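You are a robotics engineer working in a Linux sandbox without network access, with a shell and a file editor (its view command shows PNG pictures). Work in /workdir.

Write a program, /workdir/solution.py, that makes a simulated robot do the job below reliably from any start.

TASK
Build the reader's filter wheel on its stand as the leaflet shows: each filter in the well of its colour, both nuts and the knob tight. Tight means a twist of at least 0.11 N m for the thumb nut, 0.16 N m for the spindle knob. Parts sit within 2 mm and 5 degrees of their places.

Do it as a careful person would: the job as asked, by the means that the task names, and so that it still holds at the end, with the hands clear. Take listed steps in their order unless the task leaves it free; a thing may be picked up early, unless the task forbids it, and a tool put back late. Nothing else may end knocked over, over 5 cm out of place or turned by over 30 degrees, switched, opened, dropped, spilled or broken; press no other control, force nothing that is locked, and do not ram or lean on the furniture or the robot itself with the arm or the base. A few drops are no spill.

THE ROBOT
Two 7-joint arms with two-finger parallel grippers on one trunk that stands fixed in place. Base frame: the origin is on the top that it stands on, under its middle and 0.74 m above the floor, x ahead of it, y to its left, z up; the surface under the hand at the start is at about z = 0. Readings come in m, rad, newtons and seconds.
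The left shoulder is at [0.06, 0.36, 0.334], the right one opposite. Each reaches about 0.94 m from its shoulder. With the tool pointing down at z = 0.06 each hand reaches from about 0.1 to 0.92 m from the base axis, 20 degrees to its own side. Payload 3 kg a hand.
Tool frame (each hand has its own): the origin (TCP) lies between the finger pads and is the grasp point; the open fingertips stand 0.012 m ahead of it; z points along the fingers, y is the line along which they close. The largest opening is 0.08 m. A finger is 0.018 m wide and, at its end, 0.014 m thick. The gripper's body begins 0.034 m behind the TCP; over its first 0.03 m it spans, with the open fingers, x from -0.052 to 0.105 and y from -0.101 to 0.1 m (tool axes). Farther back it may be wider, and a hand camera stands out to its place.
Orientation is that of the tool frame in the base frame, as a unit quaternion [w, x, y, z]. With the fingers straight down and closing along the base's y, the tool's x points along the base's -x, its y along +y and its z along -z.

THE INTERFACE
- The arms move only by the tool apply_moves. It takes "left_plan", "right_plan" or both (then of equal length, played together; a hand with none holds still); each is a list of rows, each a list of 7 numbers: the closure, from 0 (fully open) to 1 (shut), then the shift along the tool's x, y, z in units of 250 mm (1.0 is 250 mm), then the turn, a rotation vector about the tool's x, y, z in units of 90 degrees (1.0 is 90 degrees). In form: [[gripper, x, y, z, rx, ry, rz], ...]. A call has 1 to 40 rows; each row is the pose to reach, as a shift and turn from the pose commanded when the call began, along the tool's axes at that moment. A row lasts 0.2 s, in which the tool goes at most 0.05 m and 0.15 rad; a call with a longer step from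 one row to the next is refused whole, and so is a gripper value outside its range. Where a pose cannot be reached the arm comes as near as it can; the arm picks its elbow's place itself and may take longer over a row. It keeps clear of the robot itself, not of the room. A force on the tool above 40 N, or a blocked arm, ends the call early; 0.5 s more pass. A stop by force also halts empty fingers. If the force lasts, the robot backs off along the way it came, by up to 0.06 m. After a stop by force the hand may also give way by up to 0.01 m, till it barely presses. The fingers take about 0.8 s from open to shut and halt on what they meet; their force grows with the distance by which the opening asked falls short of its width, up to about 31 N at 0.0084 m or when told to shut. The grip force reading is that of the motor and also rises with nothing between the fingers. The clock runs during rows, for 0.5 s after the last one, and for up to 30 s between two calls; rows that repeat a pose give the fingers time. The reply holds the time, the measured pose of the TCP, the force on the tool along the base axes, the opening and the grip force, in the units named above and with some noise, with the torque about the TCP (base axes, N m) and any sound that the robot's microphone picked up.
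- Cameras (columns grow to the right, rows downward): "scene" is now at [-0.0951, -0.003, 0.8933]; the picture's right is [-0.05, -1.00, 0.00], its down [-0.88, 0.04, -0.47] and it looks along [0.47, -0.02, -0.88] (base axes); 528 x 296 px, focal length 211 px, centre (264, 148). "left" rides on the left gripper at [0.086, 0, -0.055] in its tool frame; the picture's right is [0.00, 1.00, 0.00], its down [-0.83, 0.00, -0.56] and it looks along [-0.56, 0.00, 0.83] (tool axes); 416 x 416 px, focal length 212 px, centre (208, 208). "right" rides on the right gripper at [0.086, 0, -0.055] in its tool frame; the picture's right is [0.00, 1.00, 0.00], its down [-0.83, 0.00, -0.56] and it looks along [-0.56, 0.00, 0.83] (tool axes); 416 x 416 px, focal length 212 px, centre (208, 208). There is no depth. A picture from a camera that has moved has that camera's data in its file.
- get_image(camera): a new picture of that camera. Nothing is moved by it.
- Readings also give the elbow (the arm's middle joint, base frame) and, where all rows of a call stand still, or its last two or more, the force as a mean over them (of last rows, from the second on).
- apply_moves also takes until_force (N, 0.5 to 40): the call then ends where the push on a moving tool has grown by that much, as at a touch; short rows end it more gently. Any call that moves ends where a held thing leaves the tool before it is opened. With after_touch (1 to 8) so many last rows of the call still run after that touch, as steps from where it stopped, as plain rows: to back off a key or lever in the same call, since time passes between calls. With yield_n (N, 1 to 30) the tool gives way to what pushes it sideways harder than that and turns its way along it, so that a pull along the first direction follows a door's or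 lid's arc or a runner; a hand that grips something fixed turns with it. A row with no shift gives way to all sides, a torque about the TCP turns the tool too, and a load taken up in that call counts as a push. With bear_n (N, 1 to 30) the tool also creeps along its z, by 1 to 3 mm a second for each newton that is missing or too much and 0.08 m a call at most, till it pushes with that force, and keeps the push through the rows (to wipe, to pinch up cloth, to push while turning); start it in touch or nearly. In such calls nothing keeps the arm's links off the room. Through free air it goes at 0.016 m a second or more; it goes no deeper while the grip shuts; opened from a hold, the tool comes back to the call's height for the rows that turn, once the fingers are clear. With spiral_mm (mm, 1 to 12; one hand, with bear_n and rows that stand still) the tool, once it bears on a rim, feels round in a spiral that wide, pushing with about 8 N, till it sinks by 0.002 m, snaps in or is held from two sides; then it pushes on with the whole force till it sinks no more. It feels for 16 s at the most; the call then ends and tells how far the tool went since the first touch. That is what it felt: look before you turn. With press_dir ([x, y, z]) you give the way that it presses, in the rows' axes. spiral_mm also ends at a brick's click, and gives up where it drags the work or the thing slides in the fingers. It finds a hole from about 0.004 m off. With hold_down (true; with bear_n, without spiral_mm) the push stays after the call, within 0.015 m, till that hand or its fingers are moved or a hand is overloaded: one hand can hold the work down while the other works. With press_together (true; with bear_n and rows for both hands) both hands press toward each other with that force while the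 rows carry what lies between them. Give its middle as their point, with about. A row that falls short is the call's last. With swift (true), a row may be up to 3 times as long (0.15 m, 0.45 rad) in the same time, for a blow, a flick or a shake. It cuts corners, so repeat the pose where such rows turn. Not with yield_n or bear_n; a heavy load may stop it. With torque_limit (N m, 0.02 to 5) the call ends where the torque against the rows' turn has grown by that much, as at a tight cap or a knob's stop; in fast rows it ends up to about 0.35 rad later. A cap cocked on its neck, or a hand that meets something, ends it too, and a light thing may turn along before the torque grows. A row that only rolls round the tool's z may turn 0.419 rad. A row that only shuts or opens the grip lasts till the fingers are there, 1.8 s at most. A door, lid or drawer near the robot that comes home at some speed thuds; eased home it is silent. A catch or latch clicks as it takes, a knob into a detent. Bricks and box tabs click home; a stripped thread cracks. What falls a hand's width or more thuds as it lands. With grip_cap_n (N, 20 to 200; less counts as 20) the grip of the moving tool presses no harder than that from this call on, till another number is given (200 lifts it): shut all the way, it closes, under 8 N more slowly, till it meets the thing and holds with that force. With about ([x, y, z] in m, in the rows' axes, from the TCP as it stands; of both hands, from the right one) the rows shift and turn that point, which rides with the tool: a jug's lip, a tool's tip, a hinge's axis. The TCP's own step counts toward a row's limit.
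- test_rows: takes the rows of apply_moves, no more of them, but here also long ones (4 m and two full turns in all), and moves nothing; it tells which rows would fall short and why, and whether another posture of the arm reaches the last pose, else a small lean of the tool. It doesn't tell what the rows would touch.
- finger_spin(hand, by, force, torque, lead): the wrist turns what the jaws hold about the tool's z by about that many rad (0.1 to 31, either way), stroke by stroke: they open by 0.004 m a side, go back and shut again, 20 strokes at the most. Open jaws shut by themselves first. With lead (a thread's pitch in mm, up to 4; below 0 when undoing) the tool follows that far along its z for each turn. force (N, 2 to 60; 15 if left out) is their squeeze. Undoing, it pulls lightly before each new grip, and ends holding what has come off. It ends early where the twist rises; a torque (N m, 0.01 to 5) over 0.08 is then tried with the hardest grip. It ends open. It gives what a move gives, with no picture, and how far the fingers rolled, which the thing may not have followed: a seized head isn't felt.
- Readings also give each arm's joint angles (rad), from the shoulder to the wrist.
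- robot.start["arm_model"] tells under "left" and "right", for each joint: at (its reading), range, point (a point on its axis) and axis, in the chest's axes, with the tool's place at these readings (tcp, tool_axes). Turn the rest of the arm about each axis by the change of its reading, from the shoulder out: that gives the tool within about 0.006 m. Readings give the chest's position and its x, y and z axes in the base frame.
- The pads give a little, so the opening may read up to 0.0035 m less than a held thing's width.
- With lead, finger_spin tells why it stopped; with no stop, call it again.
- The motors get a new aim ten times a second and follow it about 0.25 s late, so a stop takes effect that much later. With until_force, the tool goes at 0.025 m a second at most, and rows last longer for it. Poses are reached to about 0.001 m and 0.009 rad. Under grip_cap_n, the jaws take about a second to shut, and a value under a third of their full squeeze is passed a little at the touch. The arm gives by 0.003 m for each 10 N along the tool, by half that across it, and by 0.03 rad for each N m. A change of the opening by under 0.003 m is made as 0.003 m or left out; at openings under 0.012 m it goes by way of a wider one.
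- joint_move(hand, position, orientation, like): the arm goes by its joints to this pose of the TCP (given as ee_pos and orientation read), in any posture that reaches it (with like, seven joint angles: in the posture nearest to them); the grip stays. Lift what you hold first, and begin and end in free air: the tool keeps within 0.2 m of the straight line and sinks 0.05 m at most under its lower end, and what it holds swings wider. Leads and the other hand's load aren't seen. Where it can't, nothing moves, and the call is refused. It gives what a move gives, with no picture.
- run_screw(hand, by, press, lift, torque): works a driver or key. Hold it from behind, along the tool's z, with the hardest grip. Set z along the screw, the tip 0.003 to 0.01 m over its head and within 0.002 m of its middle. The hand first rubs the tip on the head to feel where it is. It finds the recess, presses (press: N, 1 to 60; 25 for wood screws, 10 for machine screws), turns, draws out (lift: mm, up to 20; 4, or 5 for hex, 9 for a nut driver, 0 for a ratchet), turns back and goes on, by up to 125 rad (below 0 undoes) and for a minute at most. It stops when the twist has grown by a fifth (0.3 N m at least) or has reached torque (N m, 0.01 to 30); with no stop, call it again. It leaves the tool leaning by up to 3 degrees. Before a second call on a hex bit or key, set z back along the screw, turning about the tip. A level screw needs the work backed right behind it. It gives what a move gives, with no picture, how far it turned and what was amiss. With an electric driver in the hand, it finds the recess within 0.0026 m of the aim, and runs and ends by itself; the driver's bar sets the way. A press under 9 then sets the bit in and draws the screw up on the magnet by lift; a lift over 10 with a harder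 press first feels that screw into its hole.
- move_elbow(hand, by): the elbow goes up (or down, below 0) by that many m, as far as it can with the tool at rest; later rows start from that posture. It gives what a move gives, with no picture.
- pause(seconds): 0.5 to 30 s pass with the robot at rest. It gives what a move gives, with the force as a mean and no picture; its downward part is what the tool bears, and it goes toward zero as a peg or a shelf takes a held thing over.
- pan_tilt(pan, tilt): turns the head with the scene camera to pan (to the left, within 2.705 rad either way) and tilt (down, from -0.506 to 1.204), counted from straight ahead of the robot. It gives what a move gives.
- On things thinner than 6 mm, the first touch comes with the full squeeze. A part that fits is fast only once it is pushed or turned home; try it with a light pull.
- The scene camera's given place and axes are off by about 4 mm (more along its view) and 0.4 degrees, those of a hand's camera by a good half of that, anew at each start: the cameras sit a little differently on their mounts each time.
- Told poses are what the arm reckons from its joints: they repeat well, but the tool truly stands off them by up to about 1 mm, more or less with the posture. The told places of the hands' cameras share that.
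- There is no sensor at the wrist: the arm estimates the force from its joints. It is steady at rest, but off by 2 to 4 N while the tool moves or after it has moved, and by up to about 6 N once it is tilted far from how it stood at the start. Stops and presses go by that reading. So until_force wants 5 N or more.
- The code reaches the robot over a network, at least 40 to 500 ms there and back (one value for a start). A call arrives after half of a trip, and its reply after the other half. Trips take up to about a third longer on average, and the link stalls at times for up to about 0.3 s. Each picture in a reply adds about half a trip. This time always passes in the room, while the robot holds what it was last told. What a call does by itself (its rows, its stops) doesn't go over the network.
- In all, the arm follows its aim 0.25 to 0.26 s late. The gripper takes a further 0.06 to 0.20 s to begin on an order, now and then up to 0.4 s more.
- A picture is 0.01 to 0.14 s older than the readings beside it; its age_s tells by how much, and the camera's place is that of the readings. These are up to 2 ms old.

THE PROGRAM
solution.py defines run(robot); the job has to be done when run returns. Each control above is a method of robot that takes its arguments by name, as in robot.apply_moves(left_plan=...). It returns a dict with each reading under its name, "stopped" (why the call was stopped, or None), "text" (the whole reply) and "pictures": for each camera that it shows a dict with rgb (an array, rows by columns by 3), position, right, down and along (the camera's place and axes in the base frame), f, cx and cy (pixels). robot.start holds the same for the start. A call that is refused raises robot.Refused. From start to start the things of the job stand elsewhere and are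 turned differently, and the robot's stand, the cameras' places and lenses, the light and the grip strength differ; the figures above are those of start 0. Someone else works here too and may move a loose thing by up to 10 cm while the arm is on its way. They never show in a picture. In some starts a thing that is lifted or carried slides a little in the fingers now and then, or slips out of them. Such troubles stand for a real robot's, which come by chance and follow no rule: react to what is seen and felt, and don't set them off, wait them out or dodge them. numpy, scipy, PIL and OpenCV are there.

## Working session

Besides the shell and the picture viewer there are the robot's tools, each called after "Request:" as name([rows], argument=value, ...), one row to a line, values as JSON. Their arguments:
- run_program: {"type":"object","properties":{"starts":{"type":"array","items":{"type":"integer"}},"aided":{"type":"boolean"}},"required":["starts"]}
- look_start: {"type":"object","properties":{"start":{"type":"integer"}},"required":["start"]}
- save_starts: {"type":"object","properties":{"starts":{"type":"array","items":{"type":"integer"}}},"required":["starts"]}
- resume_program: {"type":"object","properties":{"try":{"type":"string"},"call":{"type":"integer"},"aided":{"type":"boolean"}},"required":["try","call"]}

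Start 0 reads:
t: 0.0
left_ee_pos: [0.5805, 0.2545, 0.3379]
left_orientation: [0.0, -0.001, 1.0, 0.0]
left_force: [0.0, 0.0, 0.0]
left_wrist_torque: [0.0, 0.0, 0.0]
left_grip_width: 0.0799
left_gripper_force: 0.1
left_joint angles: [0.086, -0.052, 0.113, 2.115, 0.007, 1.079, 0.195]
left_elbow: [0.124, 0.3449, 0.6543]
right_ee_pos: [0.4757, -0.2945, 0.3102]
right_orientation: [0.0, -0.001, 1.0, 0.0]
right_force: [0.0, 0.0, 0.0]
right_wrist_torque: [0.0, 0.0, 0.0]
right_grip_width: 0.0799
right_gripper_force: 0.1
right_joint angles: [0.096, -0.36, 0.058, 2.51, 0.024, 0.991, 0.134]
right_elbow: [0.0261, -0.358, 0.6593]
chest position: [0.0002, -0.0002, 0.3342]
chest axes: [[1.0, 0.0004, 0.0], [-0.0004, 1.0, 0.0], [0.0, 0.0, 1.0]]
head pan, tilt: [-0.045, 1.08]
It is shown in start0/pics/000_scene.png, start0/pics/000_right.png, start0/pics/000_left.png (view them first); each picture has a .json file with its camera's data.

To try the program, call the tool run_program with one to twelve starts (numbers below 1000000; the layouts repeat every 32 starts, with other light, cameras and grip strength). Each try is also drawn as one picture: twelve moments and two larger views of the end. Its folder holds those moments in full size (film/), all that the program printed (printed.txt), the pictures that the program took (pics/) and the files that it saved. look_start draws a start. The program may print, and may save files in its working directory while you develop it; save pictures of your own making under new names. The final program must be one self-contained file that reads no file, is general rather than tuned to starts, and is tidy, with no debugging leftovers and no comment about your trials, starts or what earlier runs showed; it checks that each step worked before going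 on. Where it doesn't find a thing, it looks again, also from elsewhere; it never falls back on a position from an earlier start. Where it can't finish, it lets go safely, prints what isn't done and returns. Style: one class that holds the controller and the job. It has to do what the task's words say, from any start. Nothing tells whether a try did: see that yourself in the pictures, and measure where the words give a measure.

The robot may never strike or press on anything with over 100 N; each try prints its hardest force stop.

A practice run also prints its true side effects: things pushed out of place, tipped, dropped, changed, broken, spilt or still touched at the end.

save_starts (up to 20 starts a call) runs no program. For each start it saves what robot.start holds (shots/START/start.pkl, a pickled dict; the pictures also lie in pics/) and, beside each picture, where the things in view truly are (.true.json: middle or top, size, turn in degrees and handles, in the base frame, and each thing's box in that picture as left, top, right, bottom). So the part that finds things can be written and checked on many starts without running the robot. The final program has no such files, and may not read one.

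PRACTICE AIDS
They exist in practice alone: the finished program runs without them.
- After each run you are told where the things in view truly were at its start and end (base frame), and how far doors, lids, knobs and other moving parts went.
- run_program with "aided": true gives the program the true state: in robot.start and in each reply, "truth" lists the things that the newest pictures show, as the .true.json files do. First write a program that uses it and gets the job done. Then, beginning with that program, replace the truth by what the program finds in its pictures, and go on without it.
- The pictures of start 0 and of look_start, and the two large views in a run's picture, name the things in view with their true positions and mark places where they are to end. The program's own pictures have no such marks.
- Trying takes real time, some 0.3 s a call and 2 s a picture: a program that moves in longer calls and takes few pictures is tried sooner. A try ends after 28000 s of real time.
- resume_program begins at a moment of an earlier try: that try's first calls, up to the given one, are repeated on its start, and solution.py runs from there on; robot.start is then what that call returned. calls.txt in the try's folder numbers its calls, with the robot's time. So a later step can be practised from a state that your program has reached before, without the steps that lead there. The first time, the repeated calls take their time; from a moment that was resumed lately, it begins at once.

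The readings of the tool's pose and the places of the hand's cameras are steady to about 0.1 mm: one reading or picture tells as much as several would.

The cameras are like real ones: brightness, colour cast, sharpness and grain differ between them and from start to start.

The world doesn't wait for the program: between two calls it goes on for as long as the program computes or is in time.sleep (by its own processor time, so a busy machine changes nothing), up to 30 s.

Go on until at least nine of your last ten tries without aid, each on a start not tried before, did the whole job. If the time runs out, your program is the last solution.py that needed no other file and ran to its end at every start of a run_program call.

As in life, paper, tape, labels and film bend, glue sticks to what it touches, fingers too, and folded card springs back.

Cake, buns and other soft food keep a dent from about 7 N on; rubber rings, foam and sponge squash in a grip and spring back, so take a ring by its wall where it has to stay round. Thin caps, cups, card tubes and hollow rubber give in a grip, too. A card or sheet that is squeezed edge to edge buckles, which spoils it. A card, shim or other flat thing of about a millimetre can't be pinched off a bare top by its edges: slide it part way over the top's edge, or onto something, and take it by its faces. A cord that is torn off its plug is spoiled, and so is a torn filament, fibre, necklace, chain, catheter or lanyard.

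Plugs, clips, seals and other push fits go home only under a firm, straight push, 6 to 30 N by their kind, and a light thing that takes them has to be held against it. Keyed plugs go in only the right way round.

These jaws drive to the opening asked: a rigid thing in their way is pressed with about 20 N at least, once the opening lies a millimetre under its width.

```bash
cd /workdir; ls -laR . | head -50; cat start0/pics/*.json; nproc; free -g; python3 -c "import cv2, scipy, numpy; print(cv2.__version__, scipy.__version__, numpy.__version__)"
```

```text
.:
total 16
drwxr-xr-x  4 agent agent 4096 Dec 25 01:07 .
drwxr-xr-x 22 root  root  4096 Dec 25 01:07 ..
drwxr-xr-x  2 agent agent 4096 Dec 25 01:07 pics
drwxr-xr-x  3 agent agent 4096 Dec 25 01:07 start0

./pics:
total 8
drwxr-xr-x 2 agent agent 4096 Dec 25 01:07 .
drwxr-xr-x 4 agent agent 4096 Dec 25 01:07 ..

./start0:
total 12
drwxr-xr-x 3 agent agent 4096 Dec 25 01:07 .
drwxr-xr-x 4 agent agent 4096 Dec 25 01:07 ..
drwxr-xr-x 2 agent agent 4096 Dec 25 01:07 pics

./start0/pics:
total 708
drwxr-xr-x 2 agent agent   4096 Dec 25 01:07 .
drwxr-xr-x 3 agent agent   4096 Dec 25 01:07 ..
-rw-r--r-- 1 agent agent    195 Jan  1  1970 000_left.json
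-rw-r--r-- 1 agent agent 234804 Jan  1  1970 000_left.png
-rw-r--r-- 1 agent agent    191 Jan  1  1970 000_right.json
-rw-r--r-- 1 agent agent 216352 Jan  1  1970 000_right.png
-rw-r--r-- 1 agent agent    198 Jan  1  1970 000_scene.json
-rw-r--r-- 1 agent agent 247951 Jan  1  1970 000_scene.png
{"position": [0.4959, 0.2543, 0.3921], "right": [-0.0011, 1.0, 0.0001], "down": [0.8269, 0.0009, 0.5622], "along": [0.5622, 0.0006, -0.8269], "f": 212.5, "cx": 208.0, "cy": 208.0, "age_s": 0.024}{"position": [0.3896, -0.2948, 0.3648], "right": [-0.0023, 1.0, -0.0], "down": [0.827, 0.0019, 0.5622], "along": [0.5622, 0.0013, -0.827], "f": 212.5, "cx": 208.0, "cy": 208.0, "age_s": 0.05}{"position": [-0.0951, -0.003, 0.8933], "right": [-0.0455, -0.999, 0.0], "down": [-0.8811, 0.0402, -0.4712], "along": [0.4707, -0.0215, -0.882], "f": 211.0, "cx": 264.0, "cy": 148.0, "age_s": 0.024}2
               total        used        free      shared  buff/cache   available
Mem:               3           0           3           0           0           3
Swap:              0           0           0
4.12.0 1.16.1 2.3.5
```

View /workdir/start0/pics/000_scene.png

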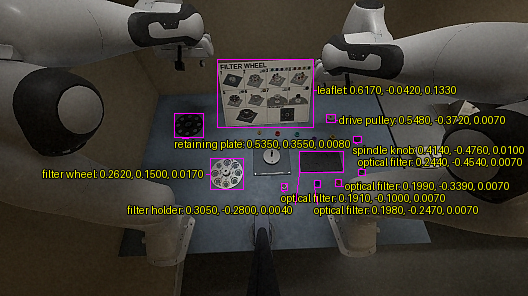

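View /workdir/start0/pics/000_right.png

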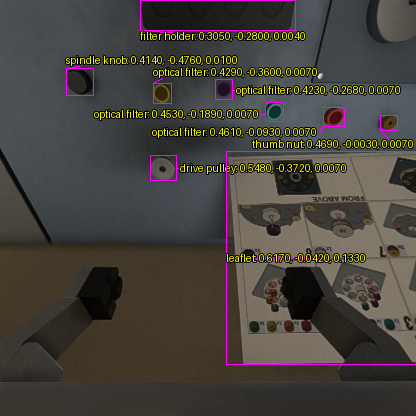

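View /workdir/start0/pics/000_left.png

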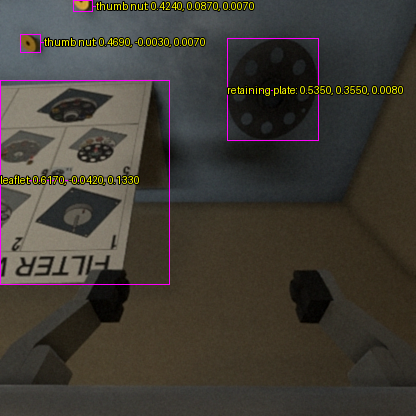

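Request:
save_starts(starts=[0,1,2,3,4,5,6,7,8,9,10,11,12,13,14,15])

```text
shots/0: start.pkl, pics/000_scene.true.json, pics/000_right.true.json, pics/000_left.true.json
shots/1: start.pkl, pics/000_scene.true.json, pics/000_right.true.json, pics/000_left.true.json
shots/2: start.pkl, pics/000_scene.true.json, pics/000_right.true.json, pics/000_left.true.json
shots/3: start.pkl, pics/000_scene.true.json, pics/000_right.true.json, pics/000_left.true.json
shots/4: start.pkl, pics/000_scene.true.json, pics/000_right.true.json, pics/000_left.true.json
shots/5: start.pkl, pics/000_scene.true.json, pics/000_right.true.json, pics/000_left.true.json
shots/6: start.pkl, pics/000_scene.true.json, pics/000_right.true.json, pics/000_left.true.json
shots/7: start.pkl, pics/000_scene.true.json, pics/000_right.true.json, pics/000_left.true.json
shots/8: start.pkl, pics/000_scene.true.json, pics/000_right.true.json, pics/000_left.true.json
shots/9: start.pkl, pics/000_scene.true.json, pics/000_right.true.json, pics/000_left.true.json
shots/10: start.pkl, pics/000_scene.true.json, pics/000_right.true.json, pics/000_left.true.json
shots/11: start.pkl, pics/000_scene.true.json, pics/000_right.true.json, pics/000_left.true.json
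shots/12: start.pkl, pics/000_scene.true.json, pics/000_right.true.json, pics/000_left.true.json
shots/13: start.pkl, pics/000_scene.true.json, pics/000_right.true.json, pics/000_left.true.json
shots/14: start.pkl, pics/000_scene.true.json, pics/000_right.true.json, pics/000_left.true.json
shots/15: start.pkl, pics/000_scene.true.json, pics/000_right.true.json, pics/000_left.true.json
```

Request:
look_start(start=1)

```text
t: 0.0
left_ee_pos: [0.6051, 0.2332, 0.2959]
left_orientation: [0.001, -0.001, 1.0, -0.001]
left_force: [0.0, 0.0, 0.0]
left_wrist_torque: [0.0, 0.0, 0.0]
left_grip_width: 0.0799
left_gripper_force: 0.0
left_joint angles: [0.143, 0.072, 0.087, 2.079, -0.007, 0.991, 0.234]
left_elbow: [0.1619, 0.3382, 0.6429]
right_ee_pos: [0.6002, -0.2391, 0.3632]
right_orientation: [-0.002, -0.003, 1.0, -0.001]
right_force: [0.0, 0.0, 0.0]
right_wrist_torque: [0.0, 0.0, 0.0]
right_grip_width: 0.0799
right_gripper_force: 0.0
right_joint angles: [0.136, -0.002, 0.084, 1.99, -0.002, 1.159, 0.216]
right_elbow: [0.1401, -0.3419, 0.6498]
chest position: [-0.0001, -0.0001, 0.3342]
chest axes: [[1.0, 0.0, 0.0], [0.0, 1.0, 0.0], [0.0, 0.0, 1.0]]
head pan, tilt: [-0.143, 1.141]
pictures: runs/002_start1/pics/000_scene.png, runs/002_start1/pics/000_right.png, runs/002_start1/pics/000_left.png
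```

```bash
cd /workdir; ls -R shots/0 runs; cat shots/0/pics/000_scene.true.json; echo; cat shots/0/pics/000_right.true.json; echo;  python3 -c "
import pickle
d=pickle.load(open('shots/0/start.pkl','rb'))
for k,v in d.items():
    if k=='pictures':
        for c,p in v.items(): print(c,{a:(b if a!='rgb' else b.shape) for a,b in p.items()})
    else: print(k,':',v)
"
```

```text
runs:
002_start1

runs/002_start1:
pics

runs/002_start1/pics:
000_left.json
000_left.png
000_right.json
000_right.png
000_scene.json
000_scene.png

shots/0:
pics
start.pkl

shots/0/pics:
000_left.json
000_left.png
000_left.true.json
000_right.json
000_right.png
000_right.true.json
000_scene.json
000_scene.png
000_scene.true.json
{"time_s": 0.0, "things": [{"name": "filter wheel", "centre": [0.262, 0.15, 0.017], "size": [0.144, 0.144, 0.034], "yaw": 157.0, "tilt": 0, "foot_top_z": [0.0, 0.034], "box": [210, 158, 243, 189]}, {"name": "optical filter", "centre": [0.191, -0.1, 0.007], "size": [0.025, 0.025, 0.014], "yaw": 121.0, "tilt": 0, "foot_top_z": [0.0, 0.014], "box": [281, 183, 287, 190]}, {"name": "optical filter", "centre": [0.423, -0.268, 0.007], "size": [0.025, 0.025, 0.014], "yaw": -132.0, "tilt": 0, "foot_top_z": [0.0, 0.014]}, {"name": "optical filter", "centre": [0.198, -0.247, 0.007], "size": [0.025, 0.025, 0.014], "yaw": 71.0, "tilt": 0, "foot_top_z": [0.0, 0.014], "box": [314, 180, 320, 187]}, {"name": "optical filter", "centre": [0.453, -0.189, 0.007], "size": [0.025, 0.025, 0.014], "yaw": 47.0, "tilt": 0, "foot_top_z": [0.0, 0.014]}, {"name": "optical filter", "centre": [0.244, -0.454, 0.007], "size": [0.025, 0.025, 0.014], "yaw": -144.0, "tilt": 0, "foot_top_z": [0.0, 0.014], "box": [358, 169, 365, 175]}, {"name": "optical filter", "centre": [0.429, -0.36, 0.007], "size": [0.025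, 0.025, 0.014], "yaw": 171.0, "tilt": 0, "foot_top_z": [0.0, 0.014]}, {"name": "optical filter", "centre": [0.199, -0.339, 0.007], "size": [0.025, 0.025, 0.014], "yaw": 50.0, "tilt": 0, "foot_top_z": [0.0, 0.014], "box": [335, 179, 341, 186]}, {"name": "optical filter", "centre": [0.461, -0.093, 0.007], "size": [0.025, 0.025, 0.014], "yaw": -24.0, "tilt": 0, "foot_top_z": [0.0, 0.014]}, {"name": "retaining plate", "centre": [0.535, 0.355, 0.008], "size": [0.144, 0.144, 0.015], "yaw": 68.0, "tilt": 0, "foot_top_z": [0.0, 0.015], "box": [174, 113, 203, 137]}, {"name": "drive pulley", "centre": [0.548, -0.372, 0.007], "size": [0.043, 0.043, 0.014], "yaw": -92.0, "tilt": 0, "foot_top_z": [0.0, 0.014], "box": [326, 114, 335, 122]}, {"name": "thumb nut", "centre": [0.424, 0.087, 0.007], "size": [0.02, 0.02, 0.014], "yaw": -12.0, "tilt": 0, "foot_top_z": [0.0, 0.014]}, {"name": "thumb nut", "centre": [0.469, -0.003, 0.007], "size": [0.02, 0.02, 0.014], "yaw": -77.0, "tilt": 0, "foot_top_z": [0.0, 0.014]}, {"name": "spindle knob", "centre": [0.414, -0.476, 0.01], "size": [0.032, 0.032, 0.019], "yaw": -120.0, "tilt": 0, "foot_top_z": [0.0, 0.019], "box": [353, 136, 361, 142]}, {"name": "filter holder", "centre": [0.305, -0.28, 0.004], "size": [0.19, 0.1, 0.007], "yaw": -90.0, "tilt": 0, "foot_top_z": [0.0, 0.007], "box": [299, 151, 343, 172]}, {"name": "leaflet", "centre": [0.617, -0.042, 0.133], "size": [0.42, 0.193, 0.265], "yaw": -88.0, "tilt": 0, "foot_top_z": [0.0, 0.265], "box": [217, 59, 313, 127]}]}
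{"time_s": 0.0, "things": [{"name": "filter wheel", "centre": [0.262, 0.15, 0.017], "size": [0.144, 0.144, 0.034], "yaw": 157.0, "tilt": 0, "foot_top_z": [0.0, 0.034]}, {"name": "optical filter", "centre": [0.191, -0.1, 0.007], "size": [0.025, 0.025, 0.014], "yaw": 121.0, "tilt": 0, "foot_top_z": [0.0, 0.014]}, {"name": "optical filter", "centre": [0.423, -0.268, 0.007], "size": [0.025, 0.025, 0.014], "yaw": -132.0, "tilt": 0, "foot_top_z": [0.0, 0.014], "box": [215, 79, 232, 99]}, {"name": "optical filter", "centre": [0.198, -0.247, 0.007], "size": [0.025, 0.025, 0.014], "yaw": 71.0, "tilt": 0, "foot_top_z": [0.0, 0.014]}, {"name": "optical filter", "centre": [0.453, -0.189, 0.007], "size": [0.025, 0.025, 0.014], "yaw": 47.0, "tilt": 0, "foot_top_z": [0.0, 0.014], "box": [265, 102, 283, 121]}, {"name": "optical filter", "centre": [0.244, -0.454, 0.007], "size": [0.025, 0.025, 0.014], "yaw": -144.0, "tilt": 0, "foot_top_z": [0.0, 0.014]}, {"name": "optical filter", "centre": [0.429, -0.36, 0.007], "size": [0.025, 0.025, 0.014], "yaw": 171.0, "tilt": 0, "foot_top_z": [0.0, 0.014], "box": [153, 83, 171, 103]}, {"name": "optical filter", "centre": [0.199, -0.339, 0.007], "size": [0.025, 0.025, 0.014], "yaw": 50.0, "tilt": 0, "foot_top_z": [0.0, 0.014]}, {"name": "optical filter", "centre": [0.461, -0.093, 0.007], "size": [0.025, 0.025, 0.014], "yaw": -24.0, "tilt": 0, "foot_top_z": [0.0, 0.014], "box": [323, 107, 344, 126]}, {"name": "retaining plate", "centre": [0.535, 0.355, 0.008], "size": [0.144, 0.144, 0.015], "yaw": 68.0, "tilt": 0, "foot_top_z": [0.0, 0.015]}, {"name": "drive pulley", "centre": [0.548, -0.372, 0.007], "size": [0.043, 0.043, 0.014], "yaw": -92.0, "tilt": 0, "foot_top_z": [0.0, 0.014], "box": [150, 155, 176, 180]}, {"name": "thumb nut", "centre": [0.424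, 0.087, 0.007], "size": [0.02, 0.02, 0.014], "yaw": -12.0, "tilt": 0, "foot_top_z": [0.0, 0.014]}, {"name": "thumb nut", "centre": [0.469, -0.003, 0.007], "size": [0.02, 0.02, 0.014], "yaw": -77.0, "tilt": 0, "foot_top_z": [0.0, 0.014], "box": [380, 115, 397, 130]}, {"name": "spindle knob", "centre": [0.414, -0.476, 0.01], "size": [0.032, 0.032, 0.019], "yaw": -120.0, "tilt": 0, "foot_top_z": [0.0, 0.019], "box": [66, 68, 93, 95]}, {"name": "filter holder", "centre": [0.305, -0.28, 0.004], "size": [0.19, 0.1, 0.007], "yaw": -90.0, "tilt": 0, "foot_top_z": [0.0, 0.007], "box": [140, 0, 295, 30]}, {"name": "leaflet", "centre": [0.617, -0.042, 0.133], "size": [0.42, 0.193, 0.265], "yaw": -88.0, "tilt": 0, "foot_top_z": [0.0, 0.265], "box": [226, 151, 416, 364]}]}
stopped : None
text : t: 0.0
left_ee_pos: [0.5805, 0.2545, 0.3379]
left_orientation: [0.0, -0.001, 1.0, 0.0]
left_force: [0.0, 0.0, 0.0]
left_wrist_torque: [0.0, 0.0, 0.0]
left_grip_width: 0.0799
left_gripper_force: 0.1
left_joint angles: [0.086, -0.052, 0.113, 2.115, 0.007, 1.079, 0.195]
left_elbow: [0.124, 0.3449, 0.6543]
right_ee_pos: [0.4757, -0.2945, 0.3102]
right_orientation: [0.0, -0.001, 1.0, 0.0]
right_force: [0.0, 0.0, 0.0]
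right_wrist_torque: [0.0, 0.0, 0.0]
right_grip_width: 0.0799
right_gripper_force: 0.1
right_joint angles: [0.096, -0.36, 0.058, 2.51, 0.024, 0.991, 0.134]
right_elbow: [0.0261, -0.358, 0.6593]
chest position: [0.0002, -0.0002, 0.3342]
chest axes: [[1.0, 0.0004, 0.0], [-0.0004, 1.0, 0.0], [0.0, 0.0, 1.0]]
head pan, tilt: [-0.045, 1.08]
t : 0.0
left_ee_pos : [0.5805, 0.2545, 0.3379]
left_orientation : [0.0, -0.001, 1.0, 0.0]
left_force : [0.0, 0.0, 0.0]
left_wrist_torque : [0.0, 0.0, 0.0]
left_grip_width : 0.0799
left_gripper_force : 0.1
left_joint angles : [0.086, -0.052, 0.113, 2.115, 0.007, 1.079, 0.195]
left_elbow : [0.124, 0.3449, 0.6543]
right_ee_pos : [0.4757, -0.2945, 0.3102]
right_orientation : [0.0, -0.001, 1.0, 0.0]
right_force : [0.0, 0.0, 0.0]
right_wrist_torque : [0.0, 0.0, 0.0]
right_grip_width : 0.0799
right_gripper_force : 0.1
right_joint angles : [0.096, -0.36, 0.058, 2.51, 0.024, 0.991, 0.134]
right_elbow : [0.0261, -0.358, 0.6593]
chest position : [0.0002, -0.0002, 0.3342]
chest axes : [[1.0, 0.0004, 0.0], [-0.0004, 1.0, 0.0], [0.0, 0.0, 1.0]]
head pan, tilt : [-0.045, 1.08]
scene {'position': array([-0.0951, -0.003 ,  0.8933]), 'right': array([-0.0455, -0.999 ,  0.    ]), 'down': array([-0.8811,  0.0402, -0.4712]), 'along': array([ 0.4707, -0.0215, -0.882 ]), 'f': 211.0, 'cx': 264.0, 'cy': 148.0, 'age_s': 0.024, 'rgb': (296, 528, 3)}
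right {'position': array([ 0.3896, -0.2948,  0.3648]), 'right': array([-0.0023,  1.    , -0.    ]), 'down': array([0.827 , 0.0019, 0.5622]), 'along': array([ 0.5622,  0.0013, -0.827 ]), 'f': 212.5, 'cx': 208.0, 'cy': 208.0, 'age_s': 0.05, 'rgb': (416, 416, 3)}
left {'position': array([0.4959, 0.2543, 0.3921]), 'right': array([-1.1e-03,  1.0e+00,  1.0e-04]), 'down': array([0.8269, 0.0009, 0.5622]), 'along': array([ 5.622e-01,  6.000e-04, -8.269e-01]), 'f': 212.5, 'cx': 208.0, 'cy': 208.0, 'age_s': 0.024, 'rgb': (416, 416, 3)}
arm_model : {'left': {'at': [0.08517, -0.05253, 0.11362, 2.11586, 0.00698, 1.07792, 0.19583], 'range': [[-2.86234, 2.86234], [-1.72788, 1.72788], [-2.86234, 2.86234], [0.10472, 3.03687], [-2.86234, 2.86234], [-0.57596, 3.12414], [-3.64774, 2.07694]], 'point': [[0.06, 0.36, 0.0], [0.06, 0.36, 0.0], [0.0435, 0.3614, 0.3156], [0.1242, 0.3451, 0.3199], [0.4943, 0.2713, 0.2109], [0.4943, 0.2713, 0.2109], [0.5806, 0.2542, 0.1039]], 'axis': [[0.0, 0.0, -1.0], [0.0851, 0.9964, 0.0], [0.0524, -0.0045, -0.9986], [0.1973, 0.9803, 0.006], [-0.8643, 0.1711, 0.473], [0.1941, 0.981, -0.0002], [0.0, 0.0002, 1.0]], 'slides': [False, False, False, False, False, False, False], 'tcp': [0.5806, 0.2542, 0.0039], 'tool_axes': [[-1.0, -0.0006, 0.0], [-0.0006, 1.0, -0.0002], [0.0, -0.0002, -1.0]]}, 'right': {'at': [0.09512, -0.35901, 0.05829, 2.50943, 0.02391, 0.99082, 0.13491], 'range': [[-2.86234, 2.86234], [-1.72788, 1.72788], [-2.86234, 2.86234], [0.10472, 3.03687], [-2.86234, 2.86234], [-0.57596, 3.12414], [-3.64774, 2.07694]], 'point': [[0.06, -0.36, 0.0], [0.06, -0.36, 0.0], [-0.0505, -0.3705, 0.2959], [0.0258, -0.3584, 0.3248], [0.3885, -0.3067, 0.1833], [0.3885, -0.3067, 0.1833], [0.4757, -0.2947, 0.0763]], 'axis': [[0.0, 0.0, 1.0], [-0.095, 0.9955, 0.0], [-0.3498,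 -0.0334, 0.9362], [-0.1491, 0.9886, -0.0205], [0.8287, 0.1136, -0.5481], [-0.1361, 0.9907, -0.0004], [-0.0001, -0.0005, -1.0]], 'slides': [False, False, False, False, False, False, False], 'tcp': [0.4756, -0.2948, -0.0237], 'tool_axes': [[-1.0, -0.0016, 0.0001], [-0.0016, 1.0, -0.0005], [-0.0001, -0.0005, -1.0]]}}
```

View /workdir/runs/002_start1/pics/000_scene.png

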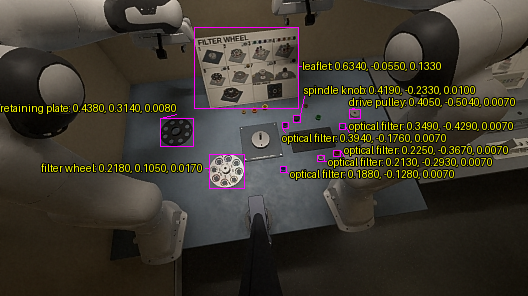

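```bash
cd /workdir; mkdir -p v; cat > tl.py <<'E'
import pickle,json,numpy as np,cv2
from PIL import Image
def load(s): return pickle.load(open(f'shots/{s}/start.pkl','rb'))
def truth(s): 
    out={}
    for c in ['scene','left','right']:
        for t in json.load(open(f'shots/{s}/pics/000_{c}.true.json'))['things']:
            out[(t['name'],tuple(t['centre']))]=t
    return list(out.values())
E
python3 -c "
from tl import *
ims=[]
for s in range(16):
    d=load(s)
    ims.append(d['pictures']['scene']['rgb'])
    print(s, d['left_ee_pos'], d['right_ee_pos'], d['text'].splitlines()[-1], d['pictures']['scene']['position'], d['pictures']['scene']['f'], d['pictures']['left']['f'],d['pictures']['right']['f'])
    for t in truth(s):
        if t['name']!='optical filter': print('   ',t['name'],t['centre'],t['size'],t['yaw'])
    print('   F',[t['centre'][:2] for t in truth(s) if t['name']=='optical filter'])
g=np.vstack([np.hstack(ims[i*3:i*3+3]) for i in range(5)])
Image.fromarray(g).save('v/scenes.png')
Image.fromarray(ims[0][40:210,150:400]).resize((1500,1020),Image.BICUBIC).save('v/s0.png')
"
```

```text
0 [0.5805, 0.2545, 0.3379] [0.4757, -0.2945, 0.3102] head pan, tilt: [-0.045, 1.08] [-0.0951 -0.003   0.8933] 211.0 212.5 212.5
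    filter wheel [0.262, 0.15, 0.017] [0.144, 0.144, 0.034] 157.0
    retaining plate [0.535, 0.355, 0.008] [0.144, 0.144, 0.015] 68.0
    drive pulley [0.548, -0.372, 0.007] [0.043, 0.043, 0.014] -92.0
    thumb nut [0.424, 0.087, 0.007] [0.02, 0.02, 0.014] -12.0
    thumb nut [0.469, -0.003, 0.007] [0.02, 0.02, 0.014] -77.0
    spindle knob [0.414, -0.476, 0.01] [0.032, 0.032, 0.019] -120.0
    filter holder [0.305, -0.28, 0.004] [0.19, 0.1, 0.007] -90.0
    leaflet [0.617, -0.042, 0.133] [0.42, 0.193, 0.265] -88.0
   F [[0.191, -0.1], [0.423, -0.268], [0.198, -0.247], [0.453, -0.189], [0.244, -0.454], [0.429, -0.36], [0.199, -0.339], [0.461, -0.093]]
1 [0.6051, 0.2332, 0.2959] [0.6002, -0.2391, 0.3632] head pan, tilt: [-0.143, 1.141] [-0.0995 -0.0087  0.8885] 226.2 212.5 212.5
    filter wheel [0.218, 0.105, 0.017] [0.144, 0.144, 0.034] -170.0
    retaining plate [0.438, 0.314, 0.008] [0.144, 0.144, 0.015] -92.0
    drive pulley [0.405, -0.504, 0.007] [0.043, 0.043, 0.014] 36.0
    thumb nut [0.491, 0.001, 0.007] [0.02, 0.02, 0.014] -161.0
    thumb nut [0.479, -0.291, 0.007] [0.02, 0.02, 0.014] -69.0
    spindle knob [0.419, -0.233, 0.01] [0.032, 0.032, 0.019] 23.0
    leaflet [0.634, -0.055, 0.133] [0.42, 0.193, 0.265] -90.0
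   F [[0.213, -0.293], [0.394, -0.176], [0.188, -0.128], [0.349, -0.429], [0.502, -0.1], [0.493, -0.05], [0.225, -0.367]]
2 [0.6245, 0.2221, 0.2896] [0.5609, -0.2245, 0.2803] head pan, tilt: [0.244, 1.129] [-0.1002  0.0149  0.8902] 183.5 212.5 212.5
    filter wheel [0.154, 0.204, 0.017] [0.144, 0.144, 0.034] -75.0
    retaining plate [0.475, 0.414, 0.008] [0.144, 0.144, 0.015] -30.0
    drive pulley [0.162, -0.051, 0.007] [0.043, 0.043, 0.014] -17.0
    thumb nut [0.484, -0.394, 0.007] [0.02, 0.02, 0.014] -128.0
    spindle knob [0.43, -0.169, 0.01] [0.032, 0.032, 0.019] -149.0
    leaflet [0.626, 0.042, 0.133] [0.42, 0.193, 0.265] -90.0
    filter holder [0.305, -0.18, 0.004] [0.19, 0.1, 0.007] -90.0
   F [[0.471, 0.125], [0.516, -0.251], [0.48, -0.007], [0.468, -0.226]]
3 [0.4884, 0.2669, 0.3078] [0.5472, -0.1136, 0.2814] head pan, tilt: [0.201, 1.143] [-0.1007  0.0121  0.8893] 218.5 212.5 212.5
    filter wheel [0.137, 0.195, 0.017] [0.144, 0.144, 0.034] 135.0
    retaining plate [0.43, 0.456, 0.008] [0.144, 0.144, 0.015] 31.0
    drive pulley [0.214, -0.335, 0.007] [0.043, 0.043, 0.014] -74.0
    spindle knob [0.463, -0.301, 0.01] [0.032, 0.032, 0.019] -120.0
    leaflet [0.615, 0.04, 0.133] [0.42, 0.193, 0.265] -90.0
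    filter holder [0.305, -0.18, 0.004] [0.19, 0.1, 0.007] -90.0
   F [[0.211, -0.029], [0.462, -0.125], [0.132, -0.164], [0.394, -0.317], [0.147, 0.019], [0.4, -0.126], [0.458, 0.022], [0.411, 0.21]]
4 [0.642, 0.0142, 0.3457] [0.3973, -0.4434, 0.3367] head pan, tilt: [0.056, 1.14] [-0.0993  0.0033  0.8895] 197.1 212.5 212.5
    filter wheel [0.175, 0.114, 0.017] [0.144, 0.144, 0.034] -34.0
    retaining plate [0.382, 0.345, 0.008] [0.144, 0.144, 0.015] -178.0
    drive pulley [0.18, -0.274, 0.007] [0.043, 0.043, 0.014] 76.0
    thumb nut [0.283, -0.406, 0.007] [0.02, 0.02, 0.014] 46.0
    leaflet [0.631, -0.047, 0.133] [0.42, 0.193, 0.265] -90.0
    filter holder [0.305, -0.28, 0.004] [0.19, 0.1, 0.007] -90.0
   F [[0.455, -0.184], [0.456, -0.291], [0.45, -0.372], [0.395, -0.311], [0.328, -0.482], [0.579, -0.406], [0.492, -0.133]]
5 [0.4608, 0.4889, 0.3444] [0.4849, 0.0068, 0.3337] head pan, tilt: [0.45, 1.19] [-0.1085  0.0249  0.8866] 231.7 212.5 212.5
    filter wheel [0.315, 0.283, 0.017] [0.144, 0.144, 0.034] 165.0
    retaining plate [0.223, 0.555, 0.008] [0.144, 0.144, 0.015] 8.0
    drive pulley [0.365, -0.235, 0.007] [0.043, 0.043, 0.014] -80.0
    thumb nut [0.368, -0.068, 0.007] [0.02, 0.02, 0.014] 43.0
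    spindle knob [0.347, -0.118, 0.01] [0.032, 0.032, 0.019] -17.0
    leaflet [0.534, 0.095, 0.133] [0.42, 0.193, 0.265] -90.0
   F [[0.407, -0.162], [0.431, -0.287], [0.102, -0.131], [0.356, 0.162], [0.016, -0.122], [0.105, -0.234], [0.292, -0.251], [0.369, 0.033]]
6 [0.4838, 0.2226, 0.2932] [0.4824, -0.2443, 0.2958] head pan, tilt: [0.033, 1.056] [-0.0933  0.0021  0.8949] 197.1 212.5 212.5
    filter wheel [0.143, 0.202, 0.017] [0.144, 0.144, 0.034] 56.0
    retaining plate [0.426, 0.383, 0.008] [0.144, 0.144, 0.015] -6.0
    drive pulley [0.375, -0.244, 0.007] [0.043, 0.043, 0.014] -173.0
    thumb nut [0.401, -0.113, 0.007] [0.02, 0.02, 0.014] -150.0
    spindle knob [0.439, -0.289, 0.01] [0.032, 0.032, 0.019] -179.0
    leaflet [0.584, -0.005, 0.133] [0.42, 0.193, 0.265] -90.0
    filter holder [0.255, -0.23, 0.004] [0.19, 0.1, 0.007] -90.0
   F [[0.357, -0.343], [0.219, -0.358], [0.353, -0.181], [0.379, 0.113], [0.441, -0.173], [0.094, -0.06]]
7 [0.6101, 0.3011, 0.376] [0.4848, -0.1857, 0.3414] head pan, tilt: [0.147, 1.147] [-0.1003  0.0089  0.8891] 178.4 212.5 212.5
    filter wheel [0.228, 0.272, 0.017] [0.144, 0.144, 0.034] -130.0
    retaining plate [0.504, 0.371, 0.008] [0.144, 0.144, 0.015] 84.0
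    drive pulley [0.59, -0.248, 0.007] [0.043, 0.043, 0.014] 175.0
    thumb nut [0.396, -0.075, 0.007] [0.02, 0.02, 0.014] -75.0
    spindle knob [0.476, -0.138, 0.01] [0.032, 0.032, 0.019] 85.0
    leaflet [0.634, 0.045, 0.133] [0.42, 0.193, 0.265] -90.0
    filter holder [0.305, -0.18, 0.004] [0.19, 0.1, 0.007] -90.0
   F [[0.495, -0.084], [0.496, 0.018], [0.487, 0.204], [0.476, -0.286], [0.376, -0.317]]
8 [0.4737, 0.2483, 0.357] [0.5602, -0.1552, 0.2736] head pan, tilt: [0.002, 1.098] [-9.620e-02  1.000e-04  8.922e-01] 204.2 212.5 212.5
    filter wheel [0.227, 0.296, 0.017] [0.144, 0.144, 0.034] -136.0
    retaining plate [0.58, 0.398, 0.008] [0.144, 0.144, 0.015] 70.0
    drive pulley [0.437, -0.185, 0.007] [0.043, 0.043, 0.014] -41.0
    thumb nut [0.473, -0.028, 0.007] [0.02, 0.02, 0.014] -132.0
    spindle knob [0.14, 0.009, 0.01] [0.032, 0.032, 0.019] -137.0
    leaflet [0.634, 0.045, 0.133] [0.42, 0.193, 0.265] -90.0
    filter holder [0.305, -0.18, 0.004] [0.19, 0.1, 0.007] -90.0
   F [[0.404, 0.186], [0.407, -0.109], [0.587, -0.223], [0.482, 0.087], [0.374, -0.058]]
9 [0.4844, -0.0235, 0.3823] [0.4338, -0.5403, 0.3564] head pan, tilt: [-0.075, 1.129] [-0.0986 -0.0046  0.8902] 190.0 212.5 212.5
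    filter wheel [0.225, 0.262, 0.017] [0.144, 0.144, 0.034] 170.0
    retaining plate [0.437, 0.32, 0.008] [0.144, 0.144, 0.015] 173.0
    drive pulley [0.453, -0.08, 0.007] [0.043, 0.043, 0.014] -170.0
    thumb nut [0.471, -0.208, 0.007] [0.02, 0.02, 0.014] 55.0
    spindle knob [0.494, -0.286, 0.01] [0.032, 0.032, 0.019] 86.0
    leaflet [0.634, -0.055, 0.133] [0.42, 0.193, 0.265] -90.0
   F [[0.428, -0.394], [0.48, 0.009], [0.398, -0.484]]
10 [0.5264, 0.3571, 0.3307] [0.6522, -0.1429, 0.3054] head pan, tilt: [0.024, 1.129] [-0.0984  0.0015  0.8902] 185.3 212.5 212.5
    filter wheel [0.242, 0.275, 0.017] [0.144, 0.144, 0.034] 133.0
    retaining plate [0.497, 0.404, 0.008] [0.144, 0.144, 0.015] -68.0
    drive pulley [0.479, -0.03, 0.007] [0.043, 0.043, 0.014] 16.0
    spindle knob [0.13, -0.107, 0.01] [0.032, 0.032, 0.019] -106.0
    leaflet [0.634, 0.045, 0.133] [0.42, 0.193, 0.265] -90.0
   F [[0.375, 0.169], [0.495, 0.118]]
11 [0.4398, 0.2777, 0.3284] [0.619, -0.2455, 0.3432] head pan, tilt: [-0.003, 1.119] [-9.770e-02 -2.000e-04  8.908e-01] 194.7 212.5 212.5
    filter wheel [0.356, 0.25, 0.017] [0.144, 0.144, 0.034] 90.0
    retaining plate [0.413, 0.439, 0.008] [0.144, 0.144, 0.015] 102.0
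    drive pulley [0.568, -0.198, 0.007] [0.043, 0.043, 0.014] -150.0
    spindle knob [0.41, -0.356, 0.01] [0.032, 0.032, 0.019] -16.0
    leaflet [0.595, 0.077, 0.133] [0.42, 0.193, 0.265] -84.0
   F [[0.437, -0.02]]
12 [0.6692, 0.1978, 0.3546] [0.547, -0.258, 0.3553] head pan, tilt: [0.035, 1.122] [-0.0979  0.0021  0.8906] 232.0 212.5 212.5
    filter wheel [0.277, 0.279, 0.017] [0.144, 0.144, 0.034] 79.0
    retaining plate [0.487, 0.393, 0.008] [0.144, 0.144, 0.015] -130.0
    drive pulley [0.465, 0.057, 0.007] [0.043, 0.043, 0.014] -26.0
    thumb nut [0.495, -0.003, 0.007] [0.02, 0.02, 0.014] 30.0
    spindle knob [0.511, -0.214, 0.01] [0.032, 0.032, 0.019] -62.0
    leaflet [0.634, 0.045, 0.133] [0.42, 0.193, 0.265] -90.0
    filter holder [0.305, -0.18, 0.004] [0.19, 0.1, 0.007] -90.0
   F [[0.417, -0.281], [0.451, -0.139], [0.406, -0.337], [0.158, -0.122], [0.192, 0.035], [0.399, -0.179], [0.134, -0.233], [0.394, -0.233]]
13 [0.5213, 0.2825, 0.3047] [0.4821, -0.2024, 0.2938] head pan, tilt: [-0.185, 1.117] [-0.0987 -0.0115  0.891 ] 180.0 212.5 212.5
    filter wheel [0.315, 0.145, 0.017] [0.144, 0.144, 0.034] -90.0
    retaining plate [0.378, 0.369, 0.008] [0.144, 0.144, 0.015] 141.0
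    thumb nut [0.385, -0.21, 0.007] [0.02, 0.02, 0.014] 127.0
    thumb nut [0.453, -0.107, 0.007] [0.02, 0.02, 0.014] -20.0
    spindle knob [0.463, -0.338, 0.01] [0.032, 0.032, 0.019] 79.0
    leaflet [0.634, -0.055, 0.133] [0.42, 0.193, 0.265] -90.0
    filter holder [0.305, -0.28, 0.004] [0.19, 0.1, 0.007] -90.0
   F [[0.499, -0.198], [0.437, 0.041], [0.448, -0.238], [0.401, -0.31], [0.515, -0.303], [0.496, -0.026]]
14 [0.4922, 0.3076, 0.2897] [0.5889, -0.0998, 0.2823] head pan, tilt: [0.005, 1.121] [-9.770e-02  4.000e-04  8.908e-01] 211.2 212.5 212.5
    filter wheel [0.157, 0.205, 0.017] [0.144, 0.144, 0.034] -157.0
    retaining plate [0.317, 0.438, 0.008] [0.144, 0.144, 0.015] 173.0
    drive pulley [0.08, -0.05, 0.007] [0.043, 0.043, 0.014] 103.0
    spindle knob [0.465, -0.204, 0.01] [0.032, 0.032, 0.019] -174.0
    leaflet [0.591, 0.093, 0.133] [0.42, 0.193, 0.265] -91.0
    filter holder [0.305, -0.18, 0.004] [0.19, 0.1, 0.007] -90.0
   F [[0.132, 0.033], [0.466, -0.313], [0.164, -0.173], [0.437, -0.081], [0.559, -0.354], [0.188, 0.069], [0.527, -0.214], [0.437, -0.267]]
15 [0.5985, 0.1687, 0.3541] [0.5504, -0.2907, 0.3049] head pan, tilt: [-0.014, 1.091] [-0.0957 -0.0009  0.8926] 195.2 212.5 212.5
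    filter wheel [0.264, 0.213, 0.017] [0.144, 0.144, 0.034] 42.0
    retaining plate [0.622, 0.299, 0.008] [0.144, 0.144, 0.015] -155.0
    drive pulley [0.127, -0.196, 0.007] [0.043, 0.043, 0.014] -177.0
    thumb nut [0.443, -0.283, 0.007] [0.02, 0.02, 0.014] -12.0
    spindle knob [0.467, -0.229, 0.01] [0.032, 0.032, 0.019] -7.0
    leaflet [0.634, -0.055, 0.133] [0.42, 0.193, 0.265] -90.0
    filter holder [0.305, -0.28, 0.004] [0.19, 0.1, 0.007] -90.0
   F [[0.5, -0.31], [0.485, -0.079], [0.454, -0.001], [0.45, -0.174]]
```

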